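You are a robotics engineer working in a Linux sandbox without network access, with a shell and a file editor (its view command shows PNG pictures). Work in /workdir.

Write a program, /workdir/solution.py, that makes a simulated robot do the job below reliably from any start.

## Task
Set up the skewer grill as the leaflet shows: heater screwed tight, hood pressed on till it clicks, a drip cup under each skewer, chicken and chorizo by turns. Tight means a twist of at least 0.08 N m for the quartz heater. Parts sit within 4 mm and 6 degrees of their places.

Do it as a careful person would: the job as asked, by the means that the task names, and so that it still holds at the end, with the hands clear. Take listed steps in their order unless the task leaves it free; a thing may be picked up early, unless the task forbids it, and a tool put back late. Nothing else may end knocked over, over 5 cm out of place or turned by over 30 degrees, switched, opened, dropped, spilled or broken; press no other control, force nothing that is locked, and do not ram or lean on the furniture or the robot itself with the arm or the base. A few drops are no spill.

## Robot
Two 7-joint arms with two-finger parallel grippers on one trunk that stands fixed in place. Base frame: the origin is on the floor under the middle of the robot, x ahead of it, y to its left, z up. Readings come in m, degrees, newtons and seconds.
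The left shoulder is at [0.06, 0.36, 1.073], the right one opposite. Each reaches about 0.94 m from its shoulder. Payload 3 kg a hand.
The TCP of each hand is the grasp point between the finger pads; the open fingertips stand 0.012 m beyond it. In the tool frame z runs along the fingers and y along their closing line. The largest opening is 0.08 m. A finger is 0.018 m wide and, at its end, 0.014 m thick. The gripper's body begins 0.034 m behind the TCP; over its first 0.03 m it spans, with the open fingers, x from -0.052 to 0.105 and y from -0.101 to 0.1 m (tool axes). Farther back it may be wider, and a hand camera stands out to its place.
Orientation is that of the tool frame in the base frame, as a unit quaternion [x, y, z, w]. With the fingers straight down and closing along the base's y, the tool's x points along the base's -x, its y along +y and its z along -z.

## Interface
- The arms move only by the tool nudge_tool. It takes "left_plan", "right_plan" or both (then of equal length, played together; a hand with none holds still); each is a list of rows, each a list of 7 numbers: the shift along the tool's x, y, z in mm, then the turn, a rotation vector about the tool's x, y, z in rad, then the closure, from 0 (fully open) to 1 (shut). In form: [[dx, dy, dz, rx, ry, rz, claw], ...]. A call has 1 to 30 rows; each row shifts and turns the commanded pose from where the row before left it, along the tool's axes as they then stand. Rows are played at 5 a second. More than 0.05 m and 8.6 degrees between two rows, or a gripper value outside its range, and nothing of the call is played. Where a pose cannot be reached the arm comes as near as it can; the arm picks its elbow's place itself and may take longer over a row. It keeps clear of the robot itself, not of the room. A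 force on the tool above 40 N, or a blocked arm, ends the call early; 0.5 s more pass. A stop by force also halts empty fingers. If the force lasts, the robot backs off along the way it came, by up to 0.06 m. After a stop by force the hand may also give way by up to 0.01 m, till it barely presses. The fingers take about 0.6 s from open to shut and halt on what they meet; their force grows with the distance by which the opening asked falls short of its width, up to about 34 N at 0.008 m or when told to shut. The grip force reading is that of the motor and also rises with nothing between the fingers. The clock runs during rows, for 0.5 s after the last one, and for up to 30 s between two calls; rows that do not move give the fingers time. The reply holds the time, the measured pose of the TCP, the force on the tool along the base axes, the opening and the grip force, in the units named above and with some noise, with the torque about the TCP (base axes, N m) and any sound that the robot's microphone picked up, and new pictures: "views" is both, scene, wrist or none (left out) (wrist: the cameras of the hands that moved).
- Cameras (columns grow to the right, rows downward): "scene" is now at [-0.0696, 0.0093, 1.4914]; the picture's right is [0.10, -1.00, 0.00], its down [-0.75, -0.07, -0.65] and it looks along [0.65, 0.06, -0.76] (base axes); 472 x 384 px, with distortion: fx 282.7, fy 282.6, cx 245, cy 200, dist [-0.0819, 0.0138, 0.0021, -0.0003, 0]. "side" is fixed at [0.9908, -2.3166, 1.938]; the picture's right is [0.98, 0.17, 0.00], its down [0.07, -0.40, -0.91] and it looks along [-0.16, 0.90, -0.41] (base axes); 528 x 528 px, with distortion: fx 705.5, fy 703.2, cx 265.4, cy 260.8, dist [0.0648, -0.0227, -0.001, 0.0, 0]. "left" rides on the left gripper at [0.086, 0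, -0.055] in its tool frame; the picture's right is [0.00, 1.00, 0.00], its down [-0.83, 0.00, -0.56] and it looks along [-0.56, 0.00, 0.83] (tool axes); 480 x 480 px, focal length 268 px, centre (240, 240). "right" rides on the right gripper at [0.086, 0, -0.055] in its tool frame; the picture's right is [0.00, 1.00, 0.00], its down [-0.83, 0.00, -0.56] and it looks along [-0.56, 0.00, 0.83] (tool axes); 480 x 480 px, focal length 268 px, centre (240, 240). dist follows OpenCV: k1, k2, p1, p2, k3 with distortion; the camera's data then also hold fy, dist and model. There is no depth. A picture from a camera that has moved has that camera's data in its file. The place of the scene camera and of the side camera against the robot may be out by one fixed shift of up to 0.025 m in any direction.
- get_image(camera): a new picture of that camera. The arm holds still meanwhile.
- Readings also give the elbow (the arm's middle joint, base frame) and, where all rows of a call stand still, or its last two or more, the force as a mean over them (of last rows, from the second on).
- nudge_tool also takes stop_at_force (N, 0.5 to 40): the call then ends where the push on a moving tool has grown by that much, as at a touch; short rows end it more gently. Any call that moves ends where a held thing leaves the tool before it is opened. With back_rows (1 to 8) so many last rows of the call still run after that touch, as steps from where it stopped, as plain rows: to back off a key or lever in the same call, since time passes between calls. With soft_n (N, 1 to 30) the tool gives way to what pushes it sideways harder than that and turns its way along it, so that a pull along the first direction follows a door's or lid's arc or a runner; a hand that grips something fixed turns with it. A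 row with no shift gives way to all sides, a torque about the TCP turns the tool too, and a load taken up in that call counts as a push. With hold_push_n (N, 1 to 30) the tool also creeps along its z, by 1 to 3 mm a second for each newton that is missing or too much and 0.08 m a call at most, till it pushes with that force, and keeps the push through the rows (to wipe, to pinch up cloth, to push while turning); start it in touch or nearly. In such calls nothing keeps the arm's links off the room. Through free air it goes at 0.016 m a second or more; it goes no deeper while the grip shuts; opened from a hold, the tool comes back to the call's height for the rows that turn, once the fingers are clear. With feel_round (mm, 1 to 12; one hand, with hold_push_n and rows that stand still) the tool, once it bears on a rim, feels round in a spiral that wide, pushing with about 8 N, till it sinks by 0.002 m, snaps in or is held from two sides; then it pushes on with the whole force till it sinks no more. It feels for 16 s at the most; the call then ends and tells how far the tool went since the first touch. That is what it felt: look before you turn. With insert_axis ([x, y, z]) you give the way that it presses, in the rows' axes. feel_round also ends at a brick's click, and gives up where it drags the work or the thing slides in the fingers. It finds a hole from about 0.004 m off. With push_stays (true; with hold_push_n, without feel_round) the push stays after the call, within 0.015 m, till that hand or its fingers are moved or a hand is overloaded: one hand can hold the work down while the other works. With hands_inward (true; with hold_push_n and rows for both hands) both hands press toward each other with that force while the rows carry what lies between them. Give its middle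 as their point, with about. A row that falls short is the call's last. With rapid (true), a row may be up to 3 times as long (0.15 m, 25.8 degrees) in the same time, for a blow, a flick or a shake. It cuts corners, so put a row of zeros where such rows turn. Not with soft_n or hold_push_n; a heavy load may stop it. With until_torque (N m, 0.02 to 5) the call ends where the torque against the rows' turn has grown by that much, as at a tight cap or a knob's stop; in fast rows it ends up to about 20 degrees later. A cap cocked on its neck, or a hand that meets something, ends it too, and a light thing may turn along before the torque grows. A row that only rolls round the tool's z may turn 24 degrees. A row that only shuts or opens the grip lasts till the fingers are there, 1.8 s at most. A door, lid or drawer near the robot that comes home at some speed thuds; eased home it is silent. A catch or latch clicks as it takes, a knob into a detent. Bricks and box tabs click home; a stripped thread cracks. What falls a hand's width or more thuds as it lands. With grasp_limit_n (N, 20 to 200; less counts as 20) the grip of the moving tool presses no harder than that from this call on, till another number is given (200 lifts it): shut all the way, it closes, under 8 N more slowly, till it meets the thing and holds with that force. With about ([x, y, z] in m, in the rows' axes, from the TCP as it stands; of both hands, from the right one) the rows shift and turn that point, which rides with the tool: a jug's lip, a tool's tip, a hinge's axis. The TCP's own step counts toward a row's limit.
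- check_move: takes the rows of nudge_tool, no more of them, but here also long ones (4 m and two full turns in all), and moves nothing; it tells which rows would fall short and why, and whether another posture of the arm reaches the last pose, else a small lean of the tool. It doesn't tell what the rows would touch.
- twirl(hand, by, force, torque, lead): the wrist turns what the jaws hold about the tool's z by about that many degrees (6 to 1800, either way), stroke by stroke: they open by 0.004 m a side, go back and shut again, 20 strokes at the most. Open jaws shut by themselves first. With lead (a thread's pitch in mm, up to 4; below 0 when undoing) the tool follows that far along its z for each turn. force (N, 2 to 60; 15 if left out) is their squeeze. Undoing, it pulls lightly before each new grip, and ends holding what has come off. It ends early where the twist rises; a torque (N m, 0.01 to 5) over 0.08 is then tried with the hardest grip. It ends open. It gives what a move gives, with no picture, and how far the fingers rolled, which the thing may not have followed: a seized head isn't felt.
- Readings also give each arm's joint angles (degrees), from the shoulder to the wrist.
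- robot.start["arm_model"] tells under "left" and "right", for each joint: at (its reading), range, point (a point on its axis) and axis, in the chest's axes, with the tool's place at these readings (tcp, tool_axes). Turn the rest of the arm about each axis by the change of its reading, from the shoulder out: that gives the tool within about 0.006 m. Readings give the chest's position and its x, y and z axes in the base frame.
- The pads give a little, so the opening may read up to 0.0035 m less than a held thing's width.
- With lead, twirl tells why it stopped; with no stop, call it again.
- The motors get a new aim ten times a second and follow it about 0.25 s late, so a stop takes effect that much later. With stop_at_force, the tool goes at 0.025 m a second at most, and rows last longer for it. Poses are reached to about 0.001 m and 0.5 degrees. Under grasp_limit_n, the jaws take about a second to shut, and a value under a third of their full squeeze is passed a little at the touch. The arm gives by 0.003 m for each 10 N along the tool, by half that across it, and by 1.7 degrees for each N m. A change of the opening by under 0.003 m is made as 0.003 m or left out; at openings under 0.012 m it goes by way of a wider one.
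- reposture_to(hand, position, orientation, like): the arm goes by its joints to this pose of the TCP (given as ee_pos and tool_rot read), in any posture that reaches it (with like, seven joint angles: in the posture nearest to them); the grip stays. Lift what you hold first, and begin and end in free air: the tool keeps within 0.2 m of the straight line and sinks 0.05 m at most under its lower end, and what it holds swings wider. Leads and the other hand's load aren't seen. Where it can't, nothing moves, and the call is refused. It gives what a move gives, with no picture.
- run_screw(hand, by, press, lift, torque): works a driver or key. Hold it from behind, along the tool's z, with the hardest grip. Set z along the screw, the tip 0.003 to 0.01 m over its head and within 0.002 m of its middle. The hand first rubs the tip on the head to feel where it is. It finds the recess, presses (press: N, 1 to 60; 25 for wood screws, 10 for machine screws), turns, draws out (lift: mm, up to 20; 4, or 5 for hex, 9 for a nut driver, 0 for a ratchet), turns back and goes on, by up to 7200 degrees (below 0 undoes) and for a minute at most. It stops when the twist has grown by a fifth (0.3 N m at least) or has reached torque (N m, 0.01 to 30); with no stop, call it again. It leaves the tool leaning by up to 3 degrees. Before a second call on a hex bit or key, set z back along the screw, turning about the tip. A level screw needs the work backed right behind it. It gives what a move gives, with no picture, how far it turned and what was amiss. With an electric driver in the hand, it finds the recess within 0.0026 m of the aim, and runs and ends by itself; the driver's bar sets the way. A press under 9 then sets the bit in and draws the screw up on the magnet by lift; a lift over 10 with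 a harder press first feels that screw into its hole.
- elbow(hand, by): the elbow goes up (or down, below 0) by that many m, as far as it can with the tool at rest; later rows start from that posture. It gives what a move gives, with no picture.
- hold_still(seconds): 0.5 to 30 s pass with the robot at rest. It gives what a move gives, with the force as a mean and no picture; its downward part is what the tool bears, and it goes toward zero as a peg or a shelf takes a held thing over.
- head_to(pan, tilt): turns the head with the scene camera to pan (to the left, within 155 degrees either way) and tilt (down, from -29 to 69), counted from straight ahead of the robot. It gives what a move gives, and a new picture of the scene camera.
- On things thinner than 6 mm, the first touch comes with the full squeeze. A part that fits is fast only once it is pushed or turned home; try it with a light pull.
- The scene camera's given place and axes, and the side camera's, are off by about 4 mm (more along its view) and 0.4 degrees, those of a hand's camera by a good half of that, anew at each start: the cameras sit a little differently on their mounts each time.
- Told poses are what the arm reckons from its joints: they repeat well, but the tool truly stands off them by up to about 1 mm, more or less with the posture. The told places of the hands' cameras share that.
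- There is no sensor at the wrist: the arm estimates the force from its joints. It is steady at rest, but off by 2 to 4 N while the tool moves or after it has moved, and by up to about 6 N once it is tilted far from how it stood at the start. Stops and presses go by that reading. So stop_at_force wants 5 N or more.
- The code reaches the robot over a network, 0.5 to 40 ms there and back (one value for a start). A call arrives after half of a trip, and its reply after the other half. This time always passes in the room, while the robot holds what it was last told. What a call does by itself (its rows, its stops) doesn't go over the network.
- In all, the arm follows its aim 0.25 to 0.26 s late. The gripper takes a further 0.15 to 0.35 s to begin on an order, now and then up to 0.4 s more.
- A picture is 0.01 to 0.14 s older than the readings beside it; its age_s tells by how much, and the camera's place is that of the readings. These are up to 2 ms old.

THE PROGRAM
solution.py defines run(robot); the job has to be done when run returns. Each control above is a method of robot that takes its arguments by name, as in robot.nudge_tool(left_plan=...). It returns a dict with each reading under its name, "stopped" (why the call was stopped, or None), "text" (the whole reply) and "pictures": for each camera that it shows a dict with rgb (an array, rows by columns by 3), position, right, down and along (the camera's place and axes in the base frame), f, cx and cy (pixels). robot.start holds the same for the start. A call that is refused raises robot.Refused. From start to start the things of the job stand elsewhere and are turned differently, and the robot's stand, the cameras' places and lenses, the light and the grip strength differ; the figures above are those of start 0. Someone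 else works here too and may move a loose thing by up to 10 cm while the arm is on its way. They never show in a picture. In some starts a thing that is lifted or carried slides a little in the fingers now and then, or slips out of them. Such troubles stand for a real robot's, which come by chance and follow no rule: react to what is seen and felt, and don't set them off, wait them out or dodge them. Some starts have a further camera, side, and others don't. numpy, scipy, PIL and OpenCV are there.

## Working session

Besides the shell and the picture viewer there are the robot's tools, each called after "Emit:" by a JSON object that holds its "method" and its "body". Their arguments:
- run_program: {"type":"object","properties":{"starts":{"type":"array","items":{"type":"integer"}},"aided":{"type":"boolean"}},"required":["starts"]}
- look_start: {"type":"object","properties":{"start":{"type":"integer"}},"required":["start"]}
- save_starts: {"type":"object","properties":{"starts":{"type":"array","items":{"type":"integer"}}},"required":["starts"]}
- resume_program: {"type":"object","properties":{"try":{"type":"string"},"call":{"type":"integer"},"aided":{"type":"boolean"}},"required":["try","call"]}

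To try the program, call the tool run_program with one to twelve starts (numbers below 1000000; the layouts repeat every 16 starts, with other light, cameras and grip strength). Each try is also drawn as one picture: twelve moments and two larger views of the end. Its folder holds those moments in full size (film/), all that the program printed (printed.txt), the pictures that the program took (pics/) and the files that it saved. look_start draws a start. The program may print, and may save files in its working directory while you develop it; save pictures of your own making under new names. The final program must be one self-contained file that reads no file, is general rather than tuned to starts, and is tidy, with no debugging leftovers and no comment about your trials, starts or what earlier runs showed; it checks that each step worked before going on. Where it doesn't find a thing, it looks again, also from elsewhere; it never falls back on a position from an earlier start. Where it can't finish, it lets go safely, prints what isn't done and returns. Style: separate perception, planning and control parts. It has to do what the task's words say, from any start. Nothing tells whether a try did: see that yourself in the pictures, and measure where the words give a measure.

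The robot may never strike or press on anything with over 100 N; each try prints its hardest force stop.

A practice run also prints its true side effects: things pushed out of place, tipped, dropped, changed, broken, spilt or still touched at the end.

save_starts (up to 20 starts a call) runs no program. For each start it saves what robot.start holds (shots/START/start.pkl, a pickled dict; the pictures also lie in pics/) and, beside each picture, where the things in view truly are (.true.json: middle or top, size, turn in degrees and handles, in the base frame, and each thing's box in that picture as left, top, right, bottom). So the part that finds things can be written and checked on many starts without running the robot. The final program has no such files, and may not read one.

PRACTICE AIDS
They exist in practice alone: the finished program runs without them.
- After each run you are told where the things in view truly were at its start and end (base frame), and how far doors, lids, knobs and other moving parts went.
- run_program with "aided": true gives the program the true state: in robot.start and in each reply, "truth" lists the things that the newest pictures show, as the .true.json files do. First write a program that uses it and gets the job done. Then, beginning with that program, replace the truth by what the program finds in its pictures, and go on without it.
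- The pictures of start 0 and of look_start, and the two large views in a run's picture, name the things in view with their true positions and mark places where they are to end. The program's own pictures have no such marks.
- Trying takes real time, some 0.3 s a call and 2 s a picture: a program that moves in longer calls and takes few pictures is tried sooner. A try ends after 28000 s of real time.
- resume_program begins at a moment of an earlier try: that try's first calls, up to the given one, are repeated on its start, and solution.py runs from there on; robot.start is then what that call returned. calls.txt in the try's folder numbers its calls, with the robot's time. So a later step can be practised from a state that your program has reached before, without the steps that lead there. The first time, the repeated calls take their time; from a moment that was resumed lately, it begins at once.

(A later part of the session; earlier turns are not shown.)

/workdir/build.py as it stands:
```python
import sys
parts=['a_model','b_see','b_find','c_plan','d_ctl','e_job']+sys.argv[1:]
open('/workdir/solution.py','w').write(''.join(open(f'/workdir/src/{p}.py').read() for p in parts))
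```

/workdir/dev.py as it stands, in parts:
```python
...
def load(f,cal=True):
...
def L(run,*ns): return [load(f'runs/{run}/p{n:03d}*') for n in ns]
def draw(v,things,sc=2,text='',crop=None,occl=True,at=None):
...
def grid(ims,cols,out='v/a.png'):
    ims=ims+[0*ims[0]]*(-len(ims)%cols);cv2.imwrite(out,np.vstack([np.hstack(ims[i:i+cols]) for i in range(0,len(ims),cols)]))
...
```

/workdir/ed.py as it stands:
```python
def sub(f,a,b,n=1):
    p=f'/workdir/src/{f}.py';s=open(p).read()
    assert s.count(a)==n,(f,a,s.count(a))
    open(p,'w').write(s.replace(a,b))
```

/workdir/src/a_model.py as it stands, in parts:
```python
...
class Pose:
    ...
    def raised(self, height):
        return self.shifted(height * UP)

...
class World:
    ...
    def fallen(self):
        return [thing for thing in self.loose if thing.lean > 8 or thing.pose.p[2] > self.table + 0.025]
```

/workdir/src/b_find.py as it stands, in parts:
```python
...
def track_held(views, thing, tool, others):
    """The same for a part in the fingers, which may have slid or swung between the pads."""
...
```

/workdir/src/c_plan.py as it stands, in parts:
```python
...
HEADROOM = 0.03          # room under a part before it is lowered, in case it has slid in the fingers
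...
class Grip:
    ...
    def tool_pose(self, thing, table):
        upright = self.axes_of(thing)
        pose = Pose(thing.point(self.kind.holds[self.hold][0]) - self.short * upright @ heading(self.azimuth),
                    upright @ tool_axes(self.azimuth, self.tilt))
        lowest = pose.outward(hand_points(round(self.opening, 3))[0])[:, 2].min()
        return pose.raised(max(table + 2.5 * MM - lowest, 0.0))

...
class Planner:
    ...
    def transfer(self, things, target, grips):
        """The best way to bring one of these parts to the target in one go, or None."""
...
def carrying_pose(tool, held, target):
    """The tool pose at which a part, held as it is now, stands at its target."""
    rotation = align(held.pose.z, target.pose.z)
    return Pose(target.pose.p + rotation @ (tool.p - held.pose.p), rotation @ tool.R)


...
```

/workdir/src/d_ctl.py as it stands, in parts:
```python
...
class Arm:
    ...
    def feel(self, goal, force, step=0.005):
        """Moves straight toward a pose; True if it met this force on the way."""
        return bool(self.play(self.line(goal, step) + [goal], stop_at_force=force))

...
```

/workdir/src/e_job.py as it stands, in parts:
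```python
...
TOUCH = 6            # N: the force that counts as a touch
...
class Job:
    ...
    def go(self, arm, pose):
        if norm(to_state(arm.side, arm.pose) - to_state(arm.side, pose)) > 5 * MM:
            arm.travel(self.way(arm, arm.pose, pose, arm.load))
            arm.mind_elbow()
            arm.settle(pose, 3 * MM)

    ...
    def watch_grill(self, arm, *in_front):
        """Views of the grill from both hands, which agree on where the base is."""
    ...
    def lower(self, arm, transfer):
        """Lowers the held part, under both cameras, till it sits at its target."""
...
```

```bash
cd /workdir && grep -E 'p(9|1[0-9]|2[0-2]|3[1-7]) ' runs/019_start38/log.txt | grep -v 'elbow\|find' | sed 's/\(0\.[0-9]* \)\{10\}/../' | cut -c1-170; python - <<'EOF'
from dev import *
grid([draw(v,v.held,sc=.9) for v in L('019_start38',12,13,14,15)],4)
EOF
```

```text
[772 p9 c18]      take_stock chicken v9 UNSEEN 0.29  err [ -55.  -120.3    0.9] tilt 0
[772 p9 c18]   stock True 5s table 0.7405 posts 43 bare 386 base [679.2 -40.6 740.9] yaw -85 err [0.2 0.4 0.9] tilt 0 missing []
[772 p9 c18]    NEW chicken [ 764.8 -179.4  753.6] lean 91 az 40  err [ 0.8  0.6 -0.4] tilt 90
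[772 p9 c18] TRANSFER chicken to table right cost 15.1 from [ 764.8 -179.4  753.6] lean 91 to [ 610.  -310.   755.5] lean 90 hold 5 tilt 108 short 0.006 az 36>90 early 0.
[820 p11 c28]     ELBOW right [0.2609, -0.566, 1.2271]
[821 p11 c29]     ELBOW right [0.243, -0.578, 1.2328]
[821 p13 c31]      lower chicken v2 ..0.23 0.10 0.22 0.38 0.44 moved [-0.7  0.   1.2] lean 89.6 err [-1.   0.   1.6] tilt 89
[823 p13 c32]     ELBOW right [0.2422, -0.5792, 1.2329]
[824 p13 c33]     ELBOW right [0.2429, -0.577, 1.2349]
[825 p13 c34]     ELBOW right [0.2419, -0.5781, 1.2351]
[828 p13 c35]     ELBOW right [0.257, -0.5771, 1.216]
[828 p15 c37]      lower chicken v2 UNSEEN ..0.30 0.10 0.25 0.58 0.48  err [-0.9  0.7 -5.7] tilt 84
[830 p15 c38]     ELBOW right [0.252, -0.5758, 1.2251]
[839 p17 c41]      <genexpr> base v1 1.03 moved [0.4 2.6 0. ] lean 0.0 err [ 1.1  3.3 -0.1] tilt 0
[839 p17 c41]      lower chicken v2 ..0.29 0.16 0.23 0.44 0.49 moved [-0.7  0.2  2.3] lean 89.0 err [-0.8  1.3 -1. ] tilt 85
[846 p19 c47]      <genexpr> base v1 1.09 moved [-0.9 -3.2  0.3] lean 0.0 err [0.1 0.1 0.3] tilt 0
[846 p19 c47]      lower chicken v2 0.95 0.00 0.38 moved [-0.2 -0.1  5.9] lean 87.0 err [-0.4  0.5 -1.2] tilt 82
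[851 p19 c51]     stop stopped in row 2 (right hand): the force on the to  [ 704.  -230.7  755.2] [0.4, -0.1, 2.4]
[851 p21 c53]      lower chicken v2 ..0.00 0.11 0.31 0.37 0.77 moved [-1.   1.  11.3] lean 75.8 err [-0.2  1.9  1.8] tilt 79
[897 p31 c82]   stock True 2s table 0.7405 posts 43 bare 368 base [679.2 -40.5 740.8] yaw -85 err [0.2 0.5 0.8] tilt 0 missing []
[897 p31 c82] TRANSFER chicken to table right cost 15.2 from [ 760.4 -180.3  753.7] lean 90 to [ 610.  -310.   755.5] lean 90 hold 5 tilt 120 short 0.0 az 36>96 early 0.0
[940 p33 c93]     ELBOW right [0.2609, -0.593, 1.182]
[942 p33 c94]     ELBOW right [0.2462, -0.586, 1.2191]
[942 p35 c96]      lower chicken v2 UNSEEN ..0.23 0.18 0.56 0.47 0.43  err [-0.3  1.4 -0.4] tilt 90
[945 p35 c97]     ELBOW right [0.24, -0.584, 1.228]
[953 p37 c100]      lower chicken v2 UNSEEN ..0.20 0.27 0.25 0.21 0.28  err [0.3 1.1 0.3] tilt 90
[956 p37 c101]     stop stopped in row 8 (right hand): the force on the to  [ 699.1 -230.7  759.2] [0.0, -1.2, 0.4]
```

View /workdir/v/a.png

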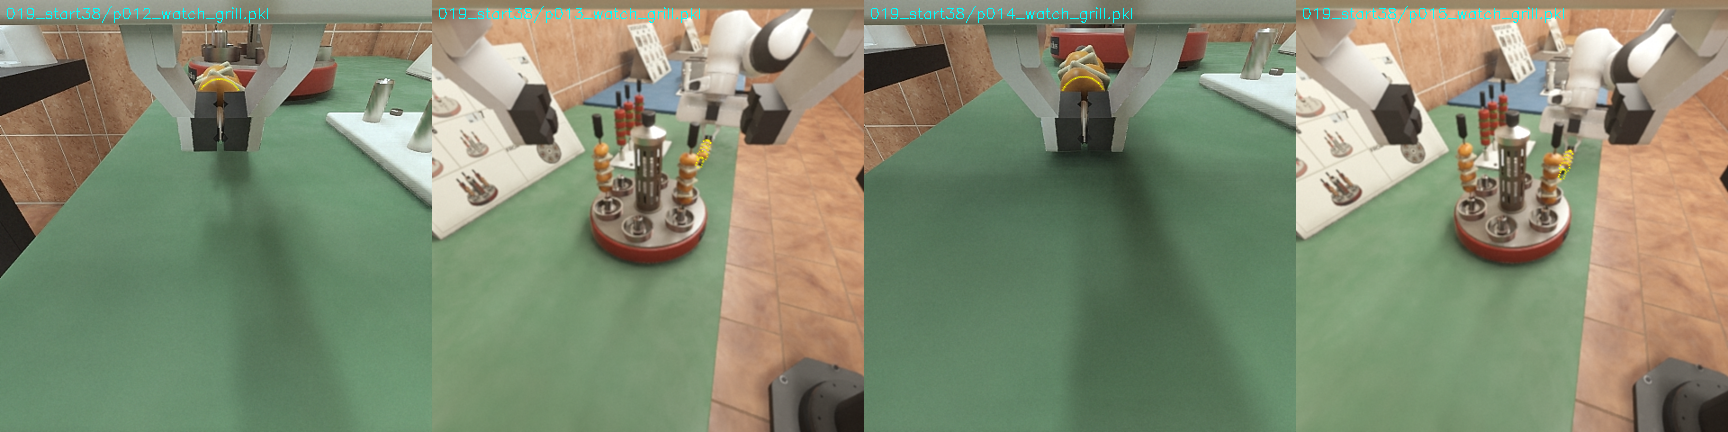

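```bash
cd /workdir && cat > /tmp/e5.py <<'EOF'
import sys;sys.path.insert(0,'/workdir')
from ed import sub
sub('e_job','''    def lower(self, arm, transfer):
        """Lowers the held part, under both cameras, till it sits at its target."""
        world, kind, entry = self.world, arm.load.kind, transfer.entry
        touches = 0
''','''    def lower(self, arm, transfer):
        (self.insert if transfer.entry else self.set_down)(arm, transfer)

    def set_down(self, arm, transfer):
        """Lowers the held part to its target in the open, or till it bears on something."""
        arm.held = track_held(self.watch_grill(arm, arm.held), arm.held, arm.pose, self.world.parts()) or arm.held
        goal = carrying_pose(arm.pose, arm.held, transfer.target)
        if transfer.target.lean > 8:
            goal = transfer.put.tool_pose(transfer.target, self.world.table)
        self.go(arm, goal.raised(HEADROOM))
        if arm.feel(goal, TOUCH, 0.003):
            arm.feel(goal, TOUCH, 0.003)

    def insert(self, arm, transfer):
        """Lowers the held part, under both cameras, till it sits at its target."""
        world, kind, entry = self.world, arm.load.kind, transfer.entry
        touches = 0
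''')
sub('z_dev',"who in('lower','carry_out')","who in('insert','set_down','carry_out')")
sub('z_dev',"for x in _C),","for x in sorted(_C)[:-4:-1]),",2)
sub('z_dev',">0.52",">0.6")
EOF
python /tmp/e5.py; python build.py z_dev && python -c "import solution"
```

```text
(no output)
```

Emit:
{"method": "run_program", "body": {"starts": [40,41,42,43,44,45,46,47,48,49,50,51], "aided": true}}

```text
start 40: the program ran to its end; ended at 915 s after 431 calls; force stops 0; side effects: none; picture: runs/020_start40/film.png
truly, at the start (base frame, m): red grill base middle [0.737, -0.072, 0.779], turned -79.0 degrees; slotted heater guard middle [0.873, 0.234, 0.81], turned -87.0 degrees; drip cup middle [0.613, 0.143, 0.748], turned -65.0 degrees; chicken skewer middle [0.755, -0.251, 0.84], turned 148.0 degrees; drip cup middle [0.697, 0.171, 0.748], turned -68.0 degrees; chorizo skewer middle [0.824, -0.251, 0.84], turned -59.0 degrees; drip cup middle [0.714, 0.35, 0.748], turned -63.0 degrees; chicken skewer middle [0.754, -0.322, 0.84], turned 27.0 degrees; drip cup middle [0.809, 0.13, 0.748], turned -92.0 degrees; chorizo skewer middle [0.826, -0.319, 0.84], turned -163.0 degrees; drip cup middle [0.794, 0.209, 0.748], turned -97.0 degrees; chicken skewer middle [0.755, -0.39, 0.84], turned -23.0 degrees; drip cup middle [0.804, 0.306, 0.748], turned -92.0 degrees; chorizo skewer middle [0.823, -0.389, 0.84], turned -103.0 degrees; quartz heater middle [0.892, 0.116, 0.804], turned -103.0 degrees; guard hood middle [0.81, 0.386, 0.76], turned -83.0 degrees
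truly, at the end (base frame, m): red grill base middle [0.737, -0.072, 0.779], turned -79.0 degrees; slotted heater guard middle [0.737, -0.072, 0.854], turned -111.0 degrees; drip cup middle [0.808, -0.097, 0.792], turned 1.0 degrees; chicken skewer middle [0.791, -0.023, 0.874], turned 165.0 degrees; drip cup middle [0.75, -0.146, 0.792], turned -44.0 degrees; chorizo skewer middle [0.722, 0.003, 0.874], turned -53.0 degrees; drip cup middle [0.666, -0.047, 0.792], turned -51.0 degrees; chicken skewer middle [0.665, -0.046, 0.874], turned 62.0 degrees; drip cup middle [0.724, 0.003, 0.792], turned -110.0 degrees; chorizo skewer middle [0.808, -0.097, 0.874], turned -140.0 degrees; drip cup middle [0.795, -0.022, 0.792], turned -168.0 degrees; chicken skewer middle [0.748, -0.146, 0.874], turned -7.0 degrees; drip cup middle [0.68, -0.121, 0.792], turned -80.0 degrees; chorizo skewer middle [0.682, -0.122, 0.874], turned -78.0 degrees; quartz heater middle [0.737, -0.072, 0.848], turned 84.0 degrees; guard hood middle [0.737, -0.072, 0.936], turned -113.0 degrees

start 41: the program ran to its end; ended at 1063 s after 470 calls; force stops 0; side effects: none; picture: runs/020_start41/film.png
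truly, at the start (base frame, m): red grill base middle [0.691, -0.059, 0.779], turned -73.0 degrees; slotted heater guard middle [0.898, 0.212, 0.81], turned -79.0 degrees; drip cup middle [0.643, 0.168, 0.748], turned -94.0 degrees; chicken skewer middle [0.755, -0.25, 0.84], turned 148.0 degrees; drip cup middle [0.629, 0.245, 0.748], turned -103.0 degrees; chorizo skewer middle [0.824, -0.251, 0.84], turned -59.0 degrees; drip cup middle [0.694, 0.341, 0.748], turned -62.0 degrees; chicken skewer middle [0.754, -0.321, 0.84], turned 27.0 degrees; drip cup middle [0.803, 0.129, 0.748], turned -95.0 degrees; chorizo skewer middle [0.826, -0.319, 0.84], turned -163.0 degrees; drip cup middle [0.766, 0.215, 0.748], turned -86.0 degrees; chicken skewer middle [0.755, -0.39, 0.84], turned -23.0 degrees; drip cup middle [0.785, 0.315, 0.748], turned -90.0 degrees; chorizo skewer middle [0.823, -0.389, 0.84], turned -103.0 degrees; quartz heater middle [0.879, 0.059, 0.804], turned -83.0 degrees; guard hood middle [0.873, 0.359, 0.76], turned -73.0 degrees
truly, at the end (base frame, m): red grill base middle [0.691, -0.059, 0.779], turned -74.0 degrees; slotted heater guard middle [0.691, -0.059, 0.854], turned -114.0 degrees; drip cup middle [0.766, -0.077, 0.792], turned -24.0 degrees; chicken skewer middle [0.742, -0.005, 0.874], turned 171.0 degrees; drip cup middle [0.712, -0.131, 0.792], turned -65.0 degrees; chorizo skewer middle [0.669, 0.013, 0.874], turned -47.0 degrees; drip cup middle [0.618, -0.04, 0.792], turned -37.0 degrees; chicken skewer middle [0.616, -0.042, 0.874], turned 61.0 degrees; drip cup middle [0.744, -0.004, 0.792], turned 137.0 degrees; chorizo skewer middle [0.764, -0.077, 0.874], turned -128.0 degrees; drip cup middle [0.669, 0.013, 0.792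], turned -137.0 degrees; chicken skewer middle [0.71, -0.134, 0.874], turned 97.0 degrees; drip cup middle [0.638, -0.115, 0.792], turned -78.0 degrees; chorizo skewer middle [0.641, -0.115, 0.874], turned -78.0 degrees; quartz heater middle [0.691, -0.059, 0.848], turned 80.0 degrees; guard hood middle [0.691, -0.059, 0.936], turned -113.0 degrees

start 42: the program ran to its end; ended at 948 s after 434 calls; force stops 0; side effects: none; picture: runs/020_start42/film.png
truly, at the start (base frame, m): red grill base middle [0.717, -0.047, 0.779], turned -88.0 degrees; slotted heater guard middle [0.92, 0.238, 0.81], turned -78.0 degrees; drip cup middle [0.646, 0.148, 0.748], turned -89.0 degrees; chicken skewer middle [0.755, -0.251, 0.84], turned 148.0 degrees; drip cup middle [0.718, 0.199, 0.748], turned -99.0 degrees; chorizo skewer middle [0.824, -0.251, 0.84], turned -59.0 degrees; drip cup middle [0.599, 0.342, 0.748], turned -124.0 degrees; chicken skewer middle [0.754, -0.322, 0.84], turned 27.0 degrees; drip cup middle [0.83, 0.139, 0.748], turned -115.0 degrees; chorizo skewer middle [0.826, -0.319, 0.84], turned -163.0 degrees; drip cup middle [0.72, 0.12, 0.748], turned -87.0 degrees; chicken skewer middle [0.755, -0.39, 0.84], turned -23.0 degrees; drip cup middle [0.836, 0.239, 0.748], turned -125.0 degrees; chorizo skewer middle [0.823, -0.389, 0.84], turned -103.0 degrees; quartz heater middle [0.908, 0.152, 0.804], turned -119.0 degrees; guard hood middle [0.881, 0.329, 0.76], turned -122.0 degrees
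truly, at the end (base frame, m): red grill base middle [0.717, -0.048, 0.779], turned -88.0 degrees; slotted heater guard middle [0.718, -0.047, 0.854], turned -96.0 degrees; drip cup middle [0.784, -0.084, 0.792], turned 29.0 degrees; chicken skewer middle [0.78, -0.01, 0.874], turned 159.0 degrees; drip cup middle [0.72, -0.124, 0.792], turned -65.0 degrees; chorizo skewer middle [0.716, 0.031, 0.874], turned 0.0 degrees; drip cup middle [0.651, -0.012, 0.792], turned 157.0 degrees; chicken skewer middle [0.647, -0.012, 0.874], turned 63.0 degrees; drip cup middle [0.714, 0.029, 0.792], turned 155.0 degrees; chorizo skewer middle [0.786, -0.084, 0.874], turned -151.0 degrees; drip cup middle [0.782, -0.007, 0.792], turned -129.0 degrees; chicken skewer middle [0.717, -0.124, 0.874], turned -6.0 degrees; drip cup middle [0.653, -0.088, 0.792], turned -102.0 degrees; chorizo skewer middle [0.651, -0.087, 0.874], turned -78.0 degrees; quartz heater middle [0.717, -0.048, 0.848], turned 26.0 degrees; guard hood middle [0.718, -0.047, 0.936], turned -152.0 degrees

start 43: the program ran to its end; ended at 936 s after 437 calls; force stops 0; side effects: none; picture: runs/020_start43/film.png
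truly, at the start (base frame, m): red grill base middle [0.678, -0.068, 0.779], turned -80.0 degrees; slotted heater guard middle [0.945, 0.217, 0.81], turned -52.0 degrees; drip cup middle [0.717, 0.141, 0.748], turned -116.0 degrees; chicken skewer middle [0.755, -0.251, 0.84], turned 148.0 degrees; drip cup middle [0.63, 0.253, 0.748], turned -108.0 degrees; chorizo skewer middle [0.824, -0.251, 0.84], turned -59.0 degrees; drip cup middle [0.691, 0.346, 0.748], turned -90.0 degrees; chicken skewer middle [0.754, -0.322, 0.84], turned 27.0 degrees; drip cup middle [0.842, 0.143, 0.748], turned -95.0 degrees; chorizo skewer middle [0.826, -0.319, 0.84], turned -163.0 degrees; drip cup middle [0.744, 0.226, 0.748], turned -88.0 degrees; chicken skewer middle [0.755, -0.39, 0.84], turned -23.0 degrees; drip cup middle [0.851, 0.256, 0.748], turned -103.0 degrees; chorizo skewer middle [0.823, -0.389, 0.84], turned -103.0 degrees; quartz heater middle [0.876, 0.078, 0.804], turned -94.0 degrees; guard hood middle [0.762, 0.384, 0.76], turned -94.0 degrees
truly, at the end (base frame, m): red grill base middle [0.678, -0.068, 0.779], turned -80.0 degrees; slotted heater guard middle [0.678, -0.069, 0.854], turned -53.0 degrees; drip cup middle [0.691, -0.142, 0.792], turned -56.0 degrees; chicken skewer middle [0.733, -0.019, 0.874], turned 165.0 degrees; drip cup middle [0.748, -0.094, 0.792], turned -40.0 degrees; chorizo skewer middle [0.667, 0.008, 0.874], turned -54.0 degrees; drip cup middle [0.607, -0.042, 0.792], turned -145.0 degrees; chicken skewer middle [0.608, -0.04, 0.874], turned 61.0 degrees; drip cup middle [0.665, 0.006, 0.792], turned -149.0 degrees; chorizo skewer middle [0.749, -0.094, 0.874], turned -134.0 degrees; drip cup middle [0.62, -0.118,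 0.792], turned -82.0 degrees; chicken skewer middle [0.69, -0.141, 0.874], turned -9.0 degrees; drip cup middle [0.736, -0.02, 0.792], turned 167.0 degrees; chorizo skewer middle [0.619, -0.117, 0.874], turned -79.0 degrees; quartz heater middle [0.678, -0.068, 0.848], turned 67.0 degrees; guard hood middle [0.678, -0.069, 0.936], turned -132.0 degrees

start 44: the program ran to its end; ended at 1024 s after 472 calls; force stops 0; side effects: none; picture: runs/020_start44/film.png
truly, at the start (base frame, m): red grill base middle [0.71, -0.066, 0.779], turned -80.0 degrees; slotted heater guard middle [0.968, 0.222, 0.81], turned -113.0 degrees; drip cup middle [0.621, 0.127, 0.748], turned -56.0 degrees; chicken skewer middle [0.755, -0.251, 0.84], turned 148.0 degrees; drip cup middle [0.641, 0.225, 0.748], turned -68.0 degrees; chorizo skewer middle [0.824, -0.251, 0.84], turned -59.0 degrees; drip cup middle [0.651, 0.341, 0.748], turned -115.0 degrees; chicken skewer middle [0.754, -0.322, 0.84], turned 27.0 degrees; drip cup middle [0.724, 0.138, 0.748], turned -96.0 degrees; chorizo skewer middle [0.826, -0.319, 0.84], turned -163.0 degrees; drip cup middle [0.746, 0.228, 0.748], turned -82.0 degrees; chicken skewer middle [0.755, -0.39, 0.84], turned -23.0 degrees; drip cup middle [0.878, 0.237, 0.748], turned -64.0 degrees; chorizo skewer middle [0.823, -0.389, 0.84], turned -103.0 degrees; quartz heater middle [0.879, 0.157, 0.804], turned -100.0 degrees; guard hood middle [0.778, 0.385, 0.76], turned -114.0 degrees
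truly, at the end (base frame, m): red grill base middle [0.71, -0.066, 0.779], turned -80.0 degrees; slotted heater guard middle [0.711, -0.067, 0.854], turned -119.0 degrees; drip cup middle [0.782, -0.094, 0.792], turned 149.0 degrees; chicken skewer middle [0.767, -0.02, 0.874], turned 165.0 degrees; drip cup middle [0.722, -0.142, 0.792], turned -33.0 degrees; chorizo skewer middle [0.7, 0.009, 0.874], turned -54.0 degrees; drip cup middle [0.638, -0.039, 0.792], turned -79.0 degrees; chicken skewer middle [0.637, -0.042, 0.874], turned 59.0 degrees; drip cup middle [0.697, 0.009, 0.792], turned -131.0 degrees; chorizo skewer middle [0.781, -0.093, 0.874], turned -134.0 degrees; drip cup middle [0.651, -0.116, 0.792], turned -76.0 degrees; chicken skewer middle [0.72, -0.143, 0.874], turned -6.0 degrees; drip cup middle [0.768, -0.017, 0.792], turned -148.0 degrees; chorizo skewer middle [0.654, -0.114, 0.874], turned -79.0 degrees; quartz heater middle [0.71, -0.066, 0.848], turned 58.0 degrees; guard hood middle [0.711, -0.067, 0.936], turned -149.0 degrees

start 45: the program ran to its end; ended at 975 s after 453 calls; force stops 0; side effects: none; picture: runs/020_start45/film.png
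truly, at the start (base frame, m): red grill base middle [0.685, -0.077, 0.779], turned -81.0 degrees; slotted heater guard middle [0.917, 0.222, 0.81], turned -56.0 degrees; drip cup middle [0.706, 0.104, 0.748], turned -100.0 degrees; chicken skewer middle [0.755, -0.251, 0.84], turned 148.0 degrees; drip cup middle [0.64, 0.203, 0.748], turned -59.0 degrees; chorizo skewer middle [0.824, -0.251, 0.84], turned -59.0 degrees; drip cup middle [0.636, 0.315, 0.748], turned -66.0 degrees; chicken skewer middle [0.754, -0.322, 0.84], turned 27.0 degrees; drip cup middle [0.799, 0.137, 0.748], turned -97.0 degrees; chorizo skewer middle [0.826, -0.319, 0.84], turned -163.0 degrees; drip cup middle [0.829, 0.221, 0.748], turned -65.0 degrees; chicken skewer middle [0.755, -0.39, 0.84], turned -23.0 degrees; drip cup middle [0.72, 0.26, 0.748], turned -86.0 degrees; chorizo skewer middle [0.823, -0.389, 0.84], turned -103.0 degrees; quartz heater middle [0.863, 0.126, 0.804], turned -71.0 degrees; guard hood middle [0.778, 0.399, 0.76], turned -100.0 degrees
truly, at the end (base frame, m): red grill base middle [0.685, -0.077, 0.779], turned -81.0 degrees; slotted heater guard middle [0.686, -0.077, 0.854], turned -68.0 degrees; drip cup middle [0.744, -0.029, 0.792], turned -127.0 degrees; chicken skewer middle [0.747, -0.03, 0.874], turned 171.0 degrees; drip cup middle [0.755, -0.103, 0.792], turned 24.0 degrees; chorizo skewer middle [0.67, -0.002, 0.874], turned -53.0 degrees; drip cup middle [0.614, -0.051, 0.792], turned -24.0 degrees; chicken skewer middle [0.611, -0.049, 0.874], turned 62.0 degrees; drip cup middle [0.673, -0.002, 0.792], turned -152.0 degrees; chorizo skewer middle [0.759, -0.105, 0.874], turned -146.0 degrees; drip cup middle [0.627, -0.125, 0.792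], turned -29.0 degrees; chicken skewer middle [0.696, -0.154, 0.874], turned -7.0 degrees; drip cup middle [0.698, -0.151, 0.792], turned -1.0 degrees; chorizo skewer middle [0.628, -0.125, 0.874], turned -78.0 degrees; quartz heater middle [0.685, -0.077, 0.848], turned 80.0 degrees; guard hood middle [0.686, -0.077, 0.936], turned -136.0 degrees

start 46: the program ran to its end; ended at 1002 s after 457 calls; force stops 0; side effects: none; picture: runs/020_start46/film.png
truly, at the start (base frame, m): red grill base middle [0.697, -0.065, 0.779], turned -74.0 degrees; slotted heater guard middle [0.887, 0.212, 0.81], turned -89.0 degrees; drip cup middle [0.692, 0.125, 0.748], turned -90.0 degrees; chicken skewer middle [0.755, -0.25, 0.84], turned 148.0 degrees; drip cup middle [0.651, 0.228, 0.748], turned -83.0 degrees; chorizo skewer middle [0.824, -0.251, 0.84], turned -59.0 degrees; drip cup middle [0.666, 0.336, 0.748], turned -74.0 degrees; chicken skewer middle [0.754, -0.321, 0.84], turned 27.0 degrees; drip cup middle [0.779, 0.126, 0.748], turned -75.0 degrees; chorizo skewer middle [0.826, -0.319, 0.84], turned -163.0 degrees; drip cup middle [0.746, 0.233, 0.748], turned -81.0 degrees; chicken skewer middle [0.755, -0.39, 0.84], turned -23.0 degrees; drip cup middle [0.845, 0.344, 0.748], turned -73.0 degrees; chorizo skewer middle [0.823, -0.389, 0.84], turned -103.0 degrees; quartz heater middle [0.858, 0.119, 0.804], turned -61.0 degrees; guard hood middle [0.923, 0.332, 0.76], turned -80.0 degrees
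truly, at the end (base frame, m): red grill base middle [0.697, -0.065, 0.779], turned -74.0 degrees; slotted heater guard middle [0.698, -0.066, 0.854], turned -113.0 degrees; drip cup middle [0.749, -0.01, 0.792], turned -126.0 degrees; chicken skewer middle [0.748, -0.01, 0.874], turned 171.0 degrees; drip cup middle [0.772, -0.083, 0.792], turned -5.0 degrees; chorizo skewer middle [0.673, 0.009, 0.874], turned -54.0 degrees; drip cup middle [0.624, -0.047, 0.792], turned -39.0 degrees; chicken skewer middle [0.624, -0.045, 0.874], turned 62.0 degrees; drip cup middle [0.676, 0.008, 0.792], turned -86.0 degrees; chorizo skewer middle [0.77, -0.082, 0.874], turned -127.0 degrees; drip cup middle [0.719, -0.139, 0.792], turned -12.0 degrees; chicken skewer middle [0.72, -0.138, 0.874], turned 7.0 degrees; drip cup middle [0.645, -0.12, 0.792], turned -43.0 degrees; chorizo skewer middle [0.643, -0.119, 0.874], turned -78.0 degrees; quartz heater middle [0.697, -0.065, 0.848], turned 78.0 degrees; guard hood middle [0.698, -0.066, 0.936], turned -129.0 degrees

start 47: the program ran to its end; ended at 1417 s after 580 calls; force stops 0; side effects: none; picture: runs/020_start47/film.png
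truly, at the start (base frame, m): red grill base middle [0.731, -0.068, 0.779], turned -72.0 degrees; slotted heater guard middle [0.945, 0.22, 0.81], turned -66.0 degrees; drip cup middle [0.705, 0.137, 0.748], turned -102.0 degrees; chicken skewer middle [0.755, -0.251, 0.84], turned 148.0 degrees; drip cup middle [0.602, 0.13, 0.748], turned -90.0 degrees; chorizo skewer middle [0.824, -0.251, 0.84], turned -59.0 degrees; drip cup middle [0.646, 0.223, 0.748], turned -106.0 degrees; chicken skewer middle [0.754, -0.322, 0.84], turned 27.0 degrees; drip cup middle [0.799, 0.122, 0.748], turned -82.0 degrees; chorizo skewer middle [0.826, -0.319, 0.84], turned -163.0 degrees; drip cup middle [0.809, 0.236, 0.748], turned -94.0 degrees; chicken skewer middle [0.755, -0.39, 0.84], turned -23.0 degrees; drip cup middle [0.685, 0.335, 0.748], turned -69.0 degrees; chorizo skewer middle [0.823, -0.389, 0.84], turned -103.0 degrees; quartz heater middle [0.87, 0.17, 0.804], turned -73.0 degrees; guard hood middle [0.884, 0.328, 0.76], turned -62.0 degrees
truly, at the end (base frame, m): red grill base middle [0.731, -0.068, 0.779], turned -72.0 degrees; slotted heater guard middle [0.732, -0.067, 0.854], turned -78.0 degrees; drip cup middle [0.754, -0.14, 0.792], turned -89.0 degrees; chicken skewer middle [0.784, -0.011, 0.874], turned 168.0 degrees; drip cup middle [0.805, -0.084, 0.792], turned 0.0 degrees; chorizo skewer middle [0.824, -0.251, 0.84], turned -59.0 degrees; drip cup middle [0.681, -0.123, 0.792], turned -115.0 degrees; chicken skewer middle [0.658, -0.048, 0.874], turned 62.0 degrees; drip cup middle [0.782, -0.011, 0.792], turned -105.0 degrees; chorizo skewer middle [0.826, -0.319, 0.84], turned -163.0 degrees; drip cup middle [0.708, 0.006, 0.792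], turned -148.0 degrees; chicken skewer middle [0.785, -0.244, 0.764], turned -28.0 degrees; drip cup middle [0.658, -0.052, 0.792], turned -119.0 degrees; chorizo skewer middle [0.823, -0.389, 0.84], turned -103.0 degrees; quartz heater middle [0.731, -0.068, 0.848], turned 91.0 degrees; guard hood middle [0.732, -0.067, 0.936], turned -91.0 degrees

start 48: the program ran to its end; ended at 909 s after 415 calls; force stops 0; side effects: none; picture: runs/020_start48/film.png
truly, at the start (base frame, m): red grill base middle [0.712, -0.048, 0.779], turned -83.0 degrees; slotted heater guard middle [0.951, 0.162, 0.81], turned -89.0 degrees; drip cup middle [0.655, 0.143, 0.748], turned -70.0 degrees; chicken skewer middle [0.755, -0.251, 0.84], turned 148.0 degrees; drip cup middle [0.7, 0.23, 0.748], turned -76.0 degrees; chorizo skewer middle [0.824, -0.251, 0.84], turned -59.0 degrees; drip cup middle [0.586, 0.228, 0.748], turned -112.0 degrees; chicken skewer middle [0.754, -0.322, 0.84], turned 27.0 degrees; drip cup middle [0.798, 0.141, 0.748], turned -105.0 degrees; chorizo skewer middle [0.826, -0.319, 0.84], turned -163.0 degrees; drip cup middle [0.82, 0.231, 0.748], turned -89.0 degrees; chicken skewer middle [0.755, -0.39, 0.84], turned -23.0 degrees; drip cup middle [0.685, 0.309, 0.748], turned -84.0 degrees; chorizo skewer middle [0.823, -0.389, 0.84], turned -103.0 degrees; quartz heater middle [0.914, 0.103, 0.804], turned -94.0 degrees; guard hood middle [0.882, 0.36, 0.76], turned -51.0 degrees
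truly, at the end (base frame, m): red grill base middle [0.712, -0.048, 0.779], turned -83.0 degrees; slotted heater guard middle [0.712, -0.048, 0.854], turned -130.0 degrees; drip cup middle [0.721, -0.124, 0.792], turned 38.0 degrees; chicken skewer middle [0.775, 0.0, 0.874], turned 166.0 degrees; drip cup middle [0.652, -0.093, 0.792], turned -5.0 degrees; chorizo skewer middle [0.704, 0.03, 0.874], turned 7.0 degrees; drip cup middle [0.781, -0.078, 0.792], turned -53.0 degrees; chicken skewer middle [0.639, -0.017, 0.874], turned 62.0 degrees; drip cup middle [0.703, 0.027, 0.792], turned -113.0 degrees; chorizo skewer middle [0.783, -0.077, 0.874], turned -144.0 degrees; drip cup middle [0.772, -0.002, 0.792], turned -156.0 degrees; chicken skewer middle [0.721, -0.123, 0.874], turned -6.0 degrees; drip cup middle [0.642, -0.017, 0.792], turned -69.0 degrees; chorizo skewer middle [0.652, -0.091, 0.874], turned -78.0 degrees; quartz heater middle [0.712, -0.048, 0.848], turned 33.0 degrees; guard hood middle [0.712, -0.048, 0.936], turned -80.0 degrees

start 49: the program ran to its end; ended at 1186 s after 541 calls; force stops 0; side effects: none; picture: runs/020_start49/film.png
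truly, at the start (base frame, m): red grill base middle [0.672, -0.056, 0.779], turned -100.0 degrees; slotted heater guard middle [0.893, 0.204, 0.81], turned -93.0 degrees; drip cup middle [0.654, 0.142, 0.748], turned -58.0 degrees; chicken skewer middle [0.755, -0.251, 0.84], turned 148.0 degrees; drip cup middle [0.682, 0.229, 0.748], turned -90.0 degrees; chorizo skewer middle [0.824, -0.251, 0.84], turned -59.0 degrees; drip cup middle [0.632, 0.328, 0.748], turned -93.0 degrees; chicken skewer middle [0.754, -0.322, 0.84], turned 27.0 degrees; drip cup middle [0.742, 0.128, 0.748], turned -67.0 degrees; chorizo skewer middle [0.826, -0.319, 0.84], turned -163.0 degrees; drip cup middle [0.752, 0.226, 0.748], turned -84.0 degrees; chicken skewer middle [0.755, -0.39, 0.84], turned -23.0 degrees; drip cup middle [0.817, 0.352, 0.748], turned -125.0 degrees; chorizo skewer middle [0.823, -0.389, 0.84], turned -103.0 degrees; quartz heater middle [0.907, 0.072, 0.804], turned -73.0 degrees; guard hood middle [0.911, 0.341, 0.76], turned -109.0 degrees
truly, at the end (base frame, m): red grill base middle [0.672, -0.056, 0.779], turned -100.0 degrees; slotted heater guard middle [0.672, -0.056, 0.854], turned -117.0 degrees; drip cup middle [0.729, -0.105, 0.792], turned 121.0 degrees; chicken skewer middle [0.746, -0.029, 0.874], turned -159.0 degrees; drip cup middle [0.658, -0.131, 0.792], turned -87.0 degrees; chorizo skewer middle [0.687, 0.021, 0.874], turned -18.0 degrees; drip cup middle [0.615, -0.007, 0.792], turned -62.0 degrees; chicken skewer middle [0.614, -0.007, 0.874], turned 63.0 degrees; drip cup middle [0.686, 0.018, 0.792], turned -97.0 degrees; chorizo skewer middle [0.727, -0.104, 0.874], turned -165.0 degrees; drip cup middle [0.743, -0.03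, 0.792], turned -168.0 degrees; chicken skewer middle [0.655, -0.133, 0.874], turned -11.0 degrees; drip cup middle [0.601, -0.081, 0.792], turned -119.0 degrees; chorizo skewer middle [0.601, -0.08, 0.874], turned -72.0 degrees; quartz heater middle [0.672, -0.056, 0.848], turned 135.0 degrees; guard hood middle [0.672, -0.056, 0.936], turned -148.0 degrees

start 50: the program ran to its end; ended at 1019 s after 469 calls; force stops 0; side effects: none; picture: runs/020_start50/film.png
truly, at the start (base frame, m): red grill base middle [0.734, -0.049, 0.779], turned -77.0 degrees; slotted heater guard middle [0.884, 0.232, 0.81], turned -87.0 degrees; drip cup middle [0.664, 0.138, 0.748], turned -87.0 degrees; chicken skewer middle [0.755, -0.251, 0.84], turned 148.0 degrees; drip cup middle [0.624, 0.225, 0.748], turned -94.0 degrees; chorizo skewer middle [0.824, -0.251, 0.84], turned -59.0 degrees; drip cup middle [0.623, 0.325, 0.748], turned -105.0 degrees; chicken skewer middle [0.754, -0.322, 0.84], turned 27.0 degrees; drip cup middle [0.76, 0.149, 0.748], turned -93.0 degrees; chorizo skewer middle [0.826, -0.319, 0.84], turned -163.0 degrees; drip cup middle [0.797, 0.229, 0.748], turned -84.0 degrees; chicken skewer middle [0.755, -0.39, 0.84], turned -23.0 degrees; drip cup middle [0.719, 0.361, 0.748], turned -108.0 degrees; chorizo skewer middle [0.823, -0.389, 0.84], turned -103.0 degrees; quartz heater middle [0.861, 0.141, 0.804], turned -78.0 degrees; guard hood middle [0.875, 0.324, 0.76], turned -70.0 degrees
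truly, at the end (base frame, m): red grill base middle [0.734, -0.049, 0.779], turned -77.0 degrees; slotted heater guard middle [0.734, -0.049, 0.854], turned -110.0 degrees; drip cup middle [0.752, -0.122, 0.792], turned -9.0 degrees; chicken skewer middle [0.789, 0.004, 0.874], turned 171.0 degrees; drip cup middle [0.806, -0.07, 0.792], turned -46.0 degrees; chorizo skewer middle [0.719, 0.027, 0.874], turned -47.0 degrees; drip cup middle [0.661, -0.028, 0.792], turned -119.0 degrees; chicken skewer middle [0.661, -0.029, 0.874], turned 61.0 degrees; drip cup middle [0.717, 0.025, 0.792], turned -117.0 degrees; chorizo skewer middle [0.806, -0.071, 0.874], turned -139.0 degrees; drip cup middle [0.788, 0.003, 0.792], turned -138.0 degrees; chicken skewer middle [0.748, -0.123, 0.874], turned -1.0 degrees; drip cup middle [0.679, -0.101, 0.792], turned -44.0 degrees; chorizo skewer middle [0.679, -0.101, 0.874], turned -78.0 degrees; quartz heater middle [0.734, -0.049, 0.848], turned 62.0 degrees; guard hood middle [0.734, -0.049, 0.936], turned -100.0 degrees

start 51: the program ran to its end; ended at 897 s after 403 calls; force stops 0; side effects: none; picture: runs/020_start51/film.png
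truly, at the start (base frame, m): red grill base middle [0.699, -0.046, 0.779], turned -81.0 degrees; slotted heater guard middle [0.884, 0.209, 0.81], turned -82.0 degrees; drip cup middle [0.652, 0.132, 0.748], turned -105.0 degrees; chicken skewer middle [0.755, -0.25, 0.84], turned 148.0 degrees; drip cup middle [0.618, 0.234, 0.748], turned -95.0 degrees; chorizo skewer middle [0.824, -0.251, 0.84], turned -59.0 degrees; drip cup middle [0.676, 0.35, 0.748], turned -110.0 degrees; chicken skewer middle [0.754, -0.321, 0.84], turned 27.0 degrees; drip cup middle [0.796, 0.142, 0.748], turned -94.0 degrees; chorizo skewer middle [0.826, -0.319, 0.84], turned -163.0 degrees; drip cup middle [0.7, 0.267, 0.748], turned -113.0 degrees; chicken skewer middle [0.755, -0.39, 0.84], turned -23.0 degrees; drip cup middle [0.793, 0.246, 0.748], turned -63.0 degrees; chorizo skewer middle [0.823, -0.389, 0.84], turned -103.0 degrees; quartz heater middle [0.861, 0.124, 0.804], turned -95.0 degrees; guard hood middle [0.902, 0.348, 0.76], turned -82.0 degrees
truly, at the end (base frame, m): red grill base middle [0.699, -0.046, 0.779], turned -81.0 degrees; slotted heater guard middle [0.699, -0.047, 0.854], turned -100.0 degrees; drip cup middle [0.757, 0.003, 0.792], turned -162.0 degrees; chicken skewer middle [0.755, 0.004, 0.874], turned 165.0 degrees; drip cup middle [0.769, -0.074, 0.792], turned -35.0 degrees; chorizo skewer middle [0.686, 0.031, 0.874], turned -61.0 degrees; drip cup middle [0.628, -0.02, 0.792], turned -175.0 degrees; chicken skewer middle [0.628, -0.016, 0.874], turned 61.0 degrees; drip cup middle [0.71, -0.122, 0.792], turned 7.0 degrees; chorizo skewer middle [0.772, -0.071, 0.874], turned -138.0 degrees; drip cup middle [0.64, -0.094, 0.792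], turned -119.0 degrees; chicken skewer middle [0.711, -0.122, 0.874], turned 1.0 degrees; drip cup middle [0.688, 0.029, 0.792], turned -158.0 degrees; chorizo skewer middle [0.641, -0.092, 0.874], turned -78.0 degrees; quartz heater middle [0.699, -0.046, 0.848], turned 50.0 degrees; guard hood middle [0.699, -0.047, 0.936], turned -111.0 degrees
```

```bash
cd /workdir && python sm.py 020
```

```text
== 020_start40 p154 END cpu 162 
== 020_start41 p60 call setback the cup left the fingers [716 216 781] | p66 NEW up | p124 call setback the chicken left the fingers [697 -343 924] | p133 NEW chicken [618 -303 754] lean 91 az 172 | p133 T chicken1 left c7 L91 to [711 -131 875]L0 h0 t50 | p165 END cpu 199 
== 020_start42 p90 SB a move was stopped: stopped in row 28 (left hand): the arm was blocke | p152 END cpu 173 
== 020_start43 p52 reach cup v1 UNSEEN 0 err [-0 -0 0] tilt 0 | p52 SB the cup is not between the fingers | p58 NEW up | p156 END cpu 178 
== 020_start44 p60 call setback the cup left the fingers [707 217 791] | p66 NEW up | p116 call setback the chicken left the fingers [750 -319 955] | p162 END cpu 195 
== 020_start45 p66 T cup left c1 L0 to [580 80 747]L0 h0 t10 | p160 END cpu 193 
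== 020_start46 p66 T cup left c1 L0 to [580 80 748]L0 h0 t10 | p82 reach cup v1 UNSEEN 0 err [0 0 -0] tilt 0 | p82 SB the cup is not between the fingers | p88 NEW up | p160 END cpu 204 
== 020_start47 p90 insert cup v2 UNSEEN 0 0 0 err [-3 -2 -27] tilt 21 | p90 SB the cup is not seen in the fingers | p92 set_down cup v2 UNSEEN 0 0 0 err [-11 -9 -23] tilt | p98 NEW up | p132 call setback the chicken left the fingers [714 -273 934] | p141 NEW chicken [783 -241 768] lean 95 az 60 | p141 T chicken right c28 L95 to [700 200 755]L90 h2 t96 | p142 SB the hand met something on its way to the chicken | p148 T chicken right c36 L95 to [700 200 755]L90 h2 t96 | p155 T chicken right c36 L95 to [700 200 755]L90 h3 t90 | p159 set_down chicken v2 UNSEEN 0 0 0 err [-80 210 -87] | p161 carry_out chicken v2 UNSEEN 0 err [-84 211 -119] t | p170 NEW chicken [788 -243 758] lean 85 az 65 | p170 T chicken right c41 L85 to [700 200 755]L90 h0 t84 | p171 SB the hand met something on its way to the chicken | p177 T chicken right c48 L86 to [700 200 755]L90 h0 t84 | p184 T chicken right c56 L87 to [700 200 755]L90 h0 t90 | p185 SB the hand met something on its way to the chicken | p191 T chicken right c68 L89 to [700 200 755]L90 h2 t84 | p192 SHORT the arm is stretched | p198 T chicken right c32 L90 to [610 -280 755]L90 h3 t-126 | p199 SB the hand met something on its way to the chicken | p199 Not done: putting on the chicken1, putting on the chorizo4, putting on | p199 END cpu 315 
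== 020_start48 p146 END cpu 173 
== 020_start49 p68 call setback the cup left the fingers [678 161 816] | p74 NEW up | p92 reach cup v1 UNSEEN 0 err [-0 -0 0] tilt 0 | p92 SB the cup is not between the fingers | p98 NEW up | p114 insert cup v2 UNSEEN 0 0 0 err [-6 5 -32] tilt 28 | p114 SB the cup is not seen in the fingers | p116 set_down cup v2 UNSEEN 0 0 0 err [-15 17 -24] tilt | p122 NEW up | p194 END cpu 234 
== 020_start50 p84 call setback the cup left the fingers [715 346 774] | p90 NEW up | p100 call setback the cup left the fingers [630 113 782] | p162 END cpu 204 
== 020_start51 p146 END cpu 171 
```

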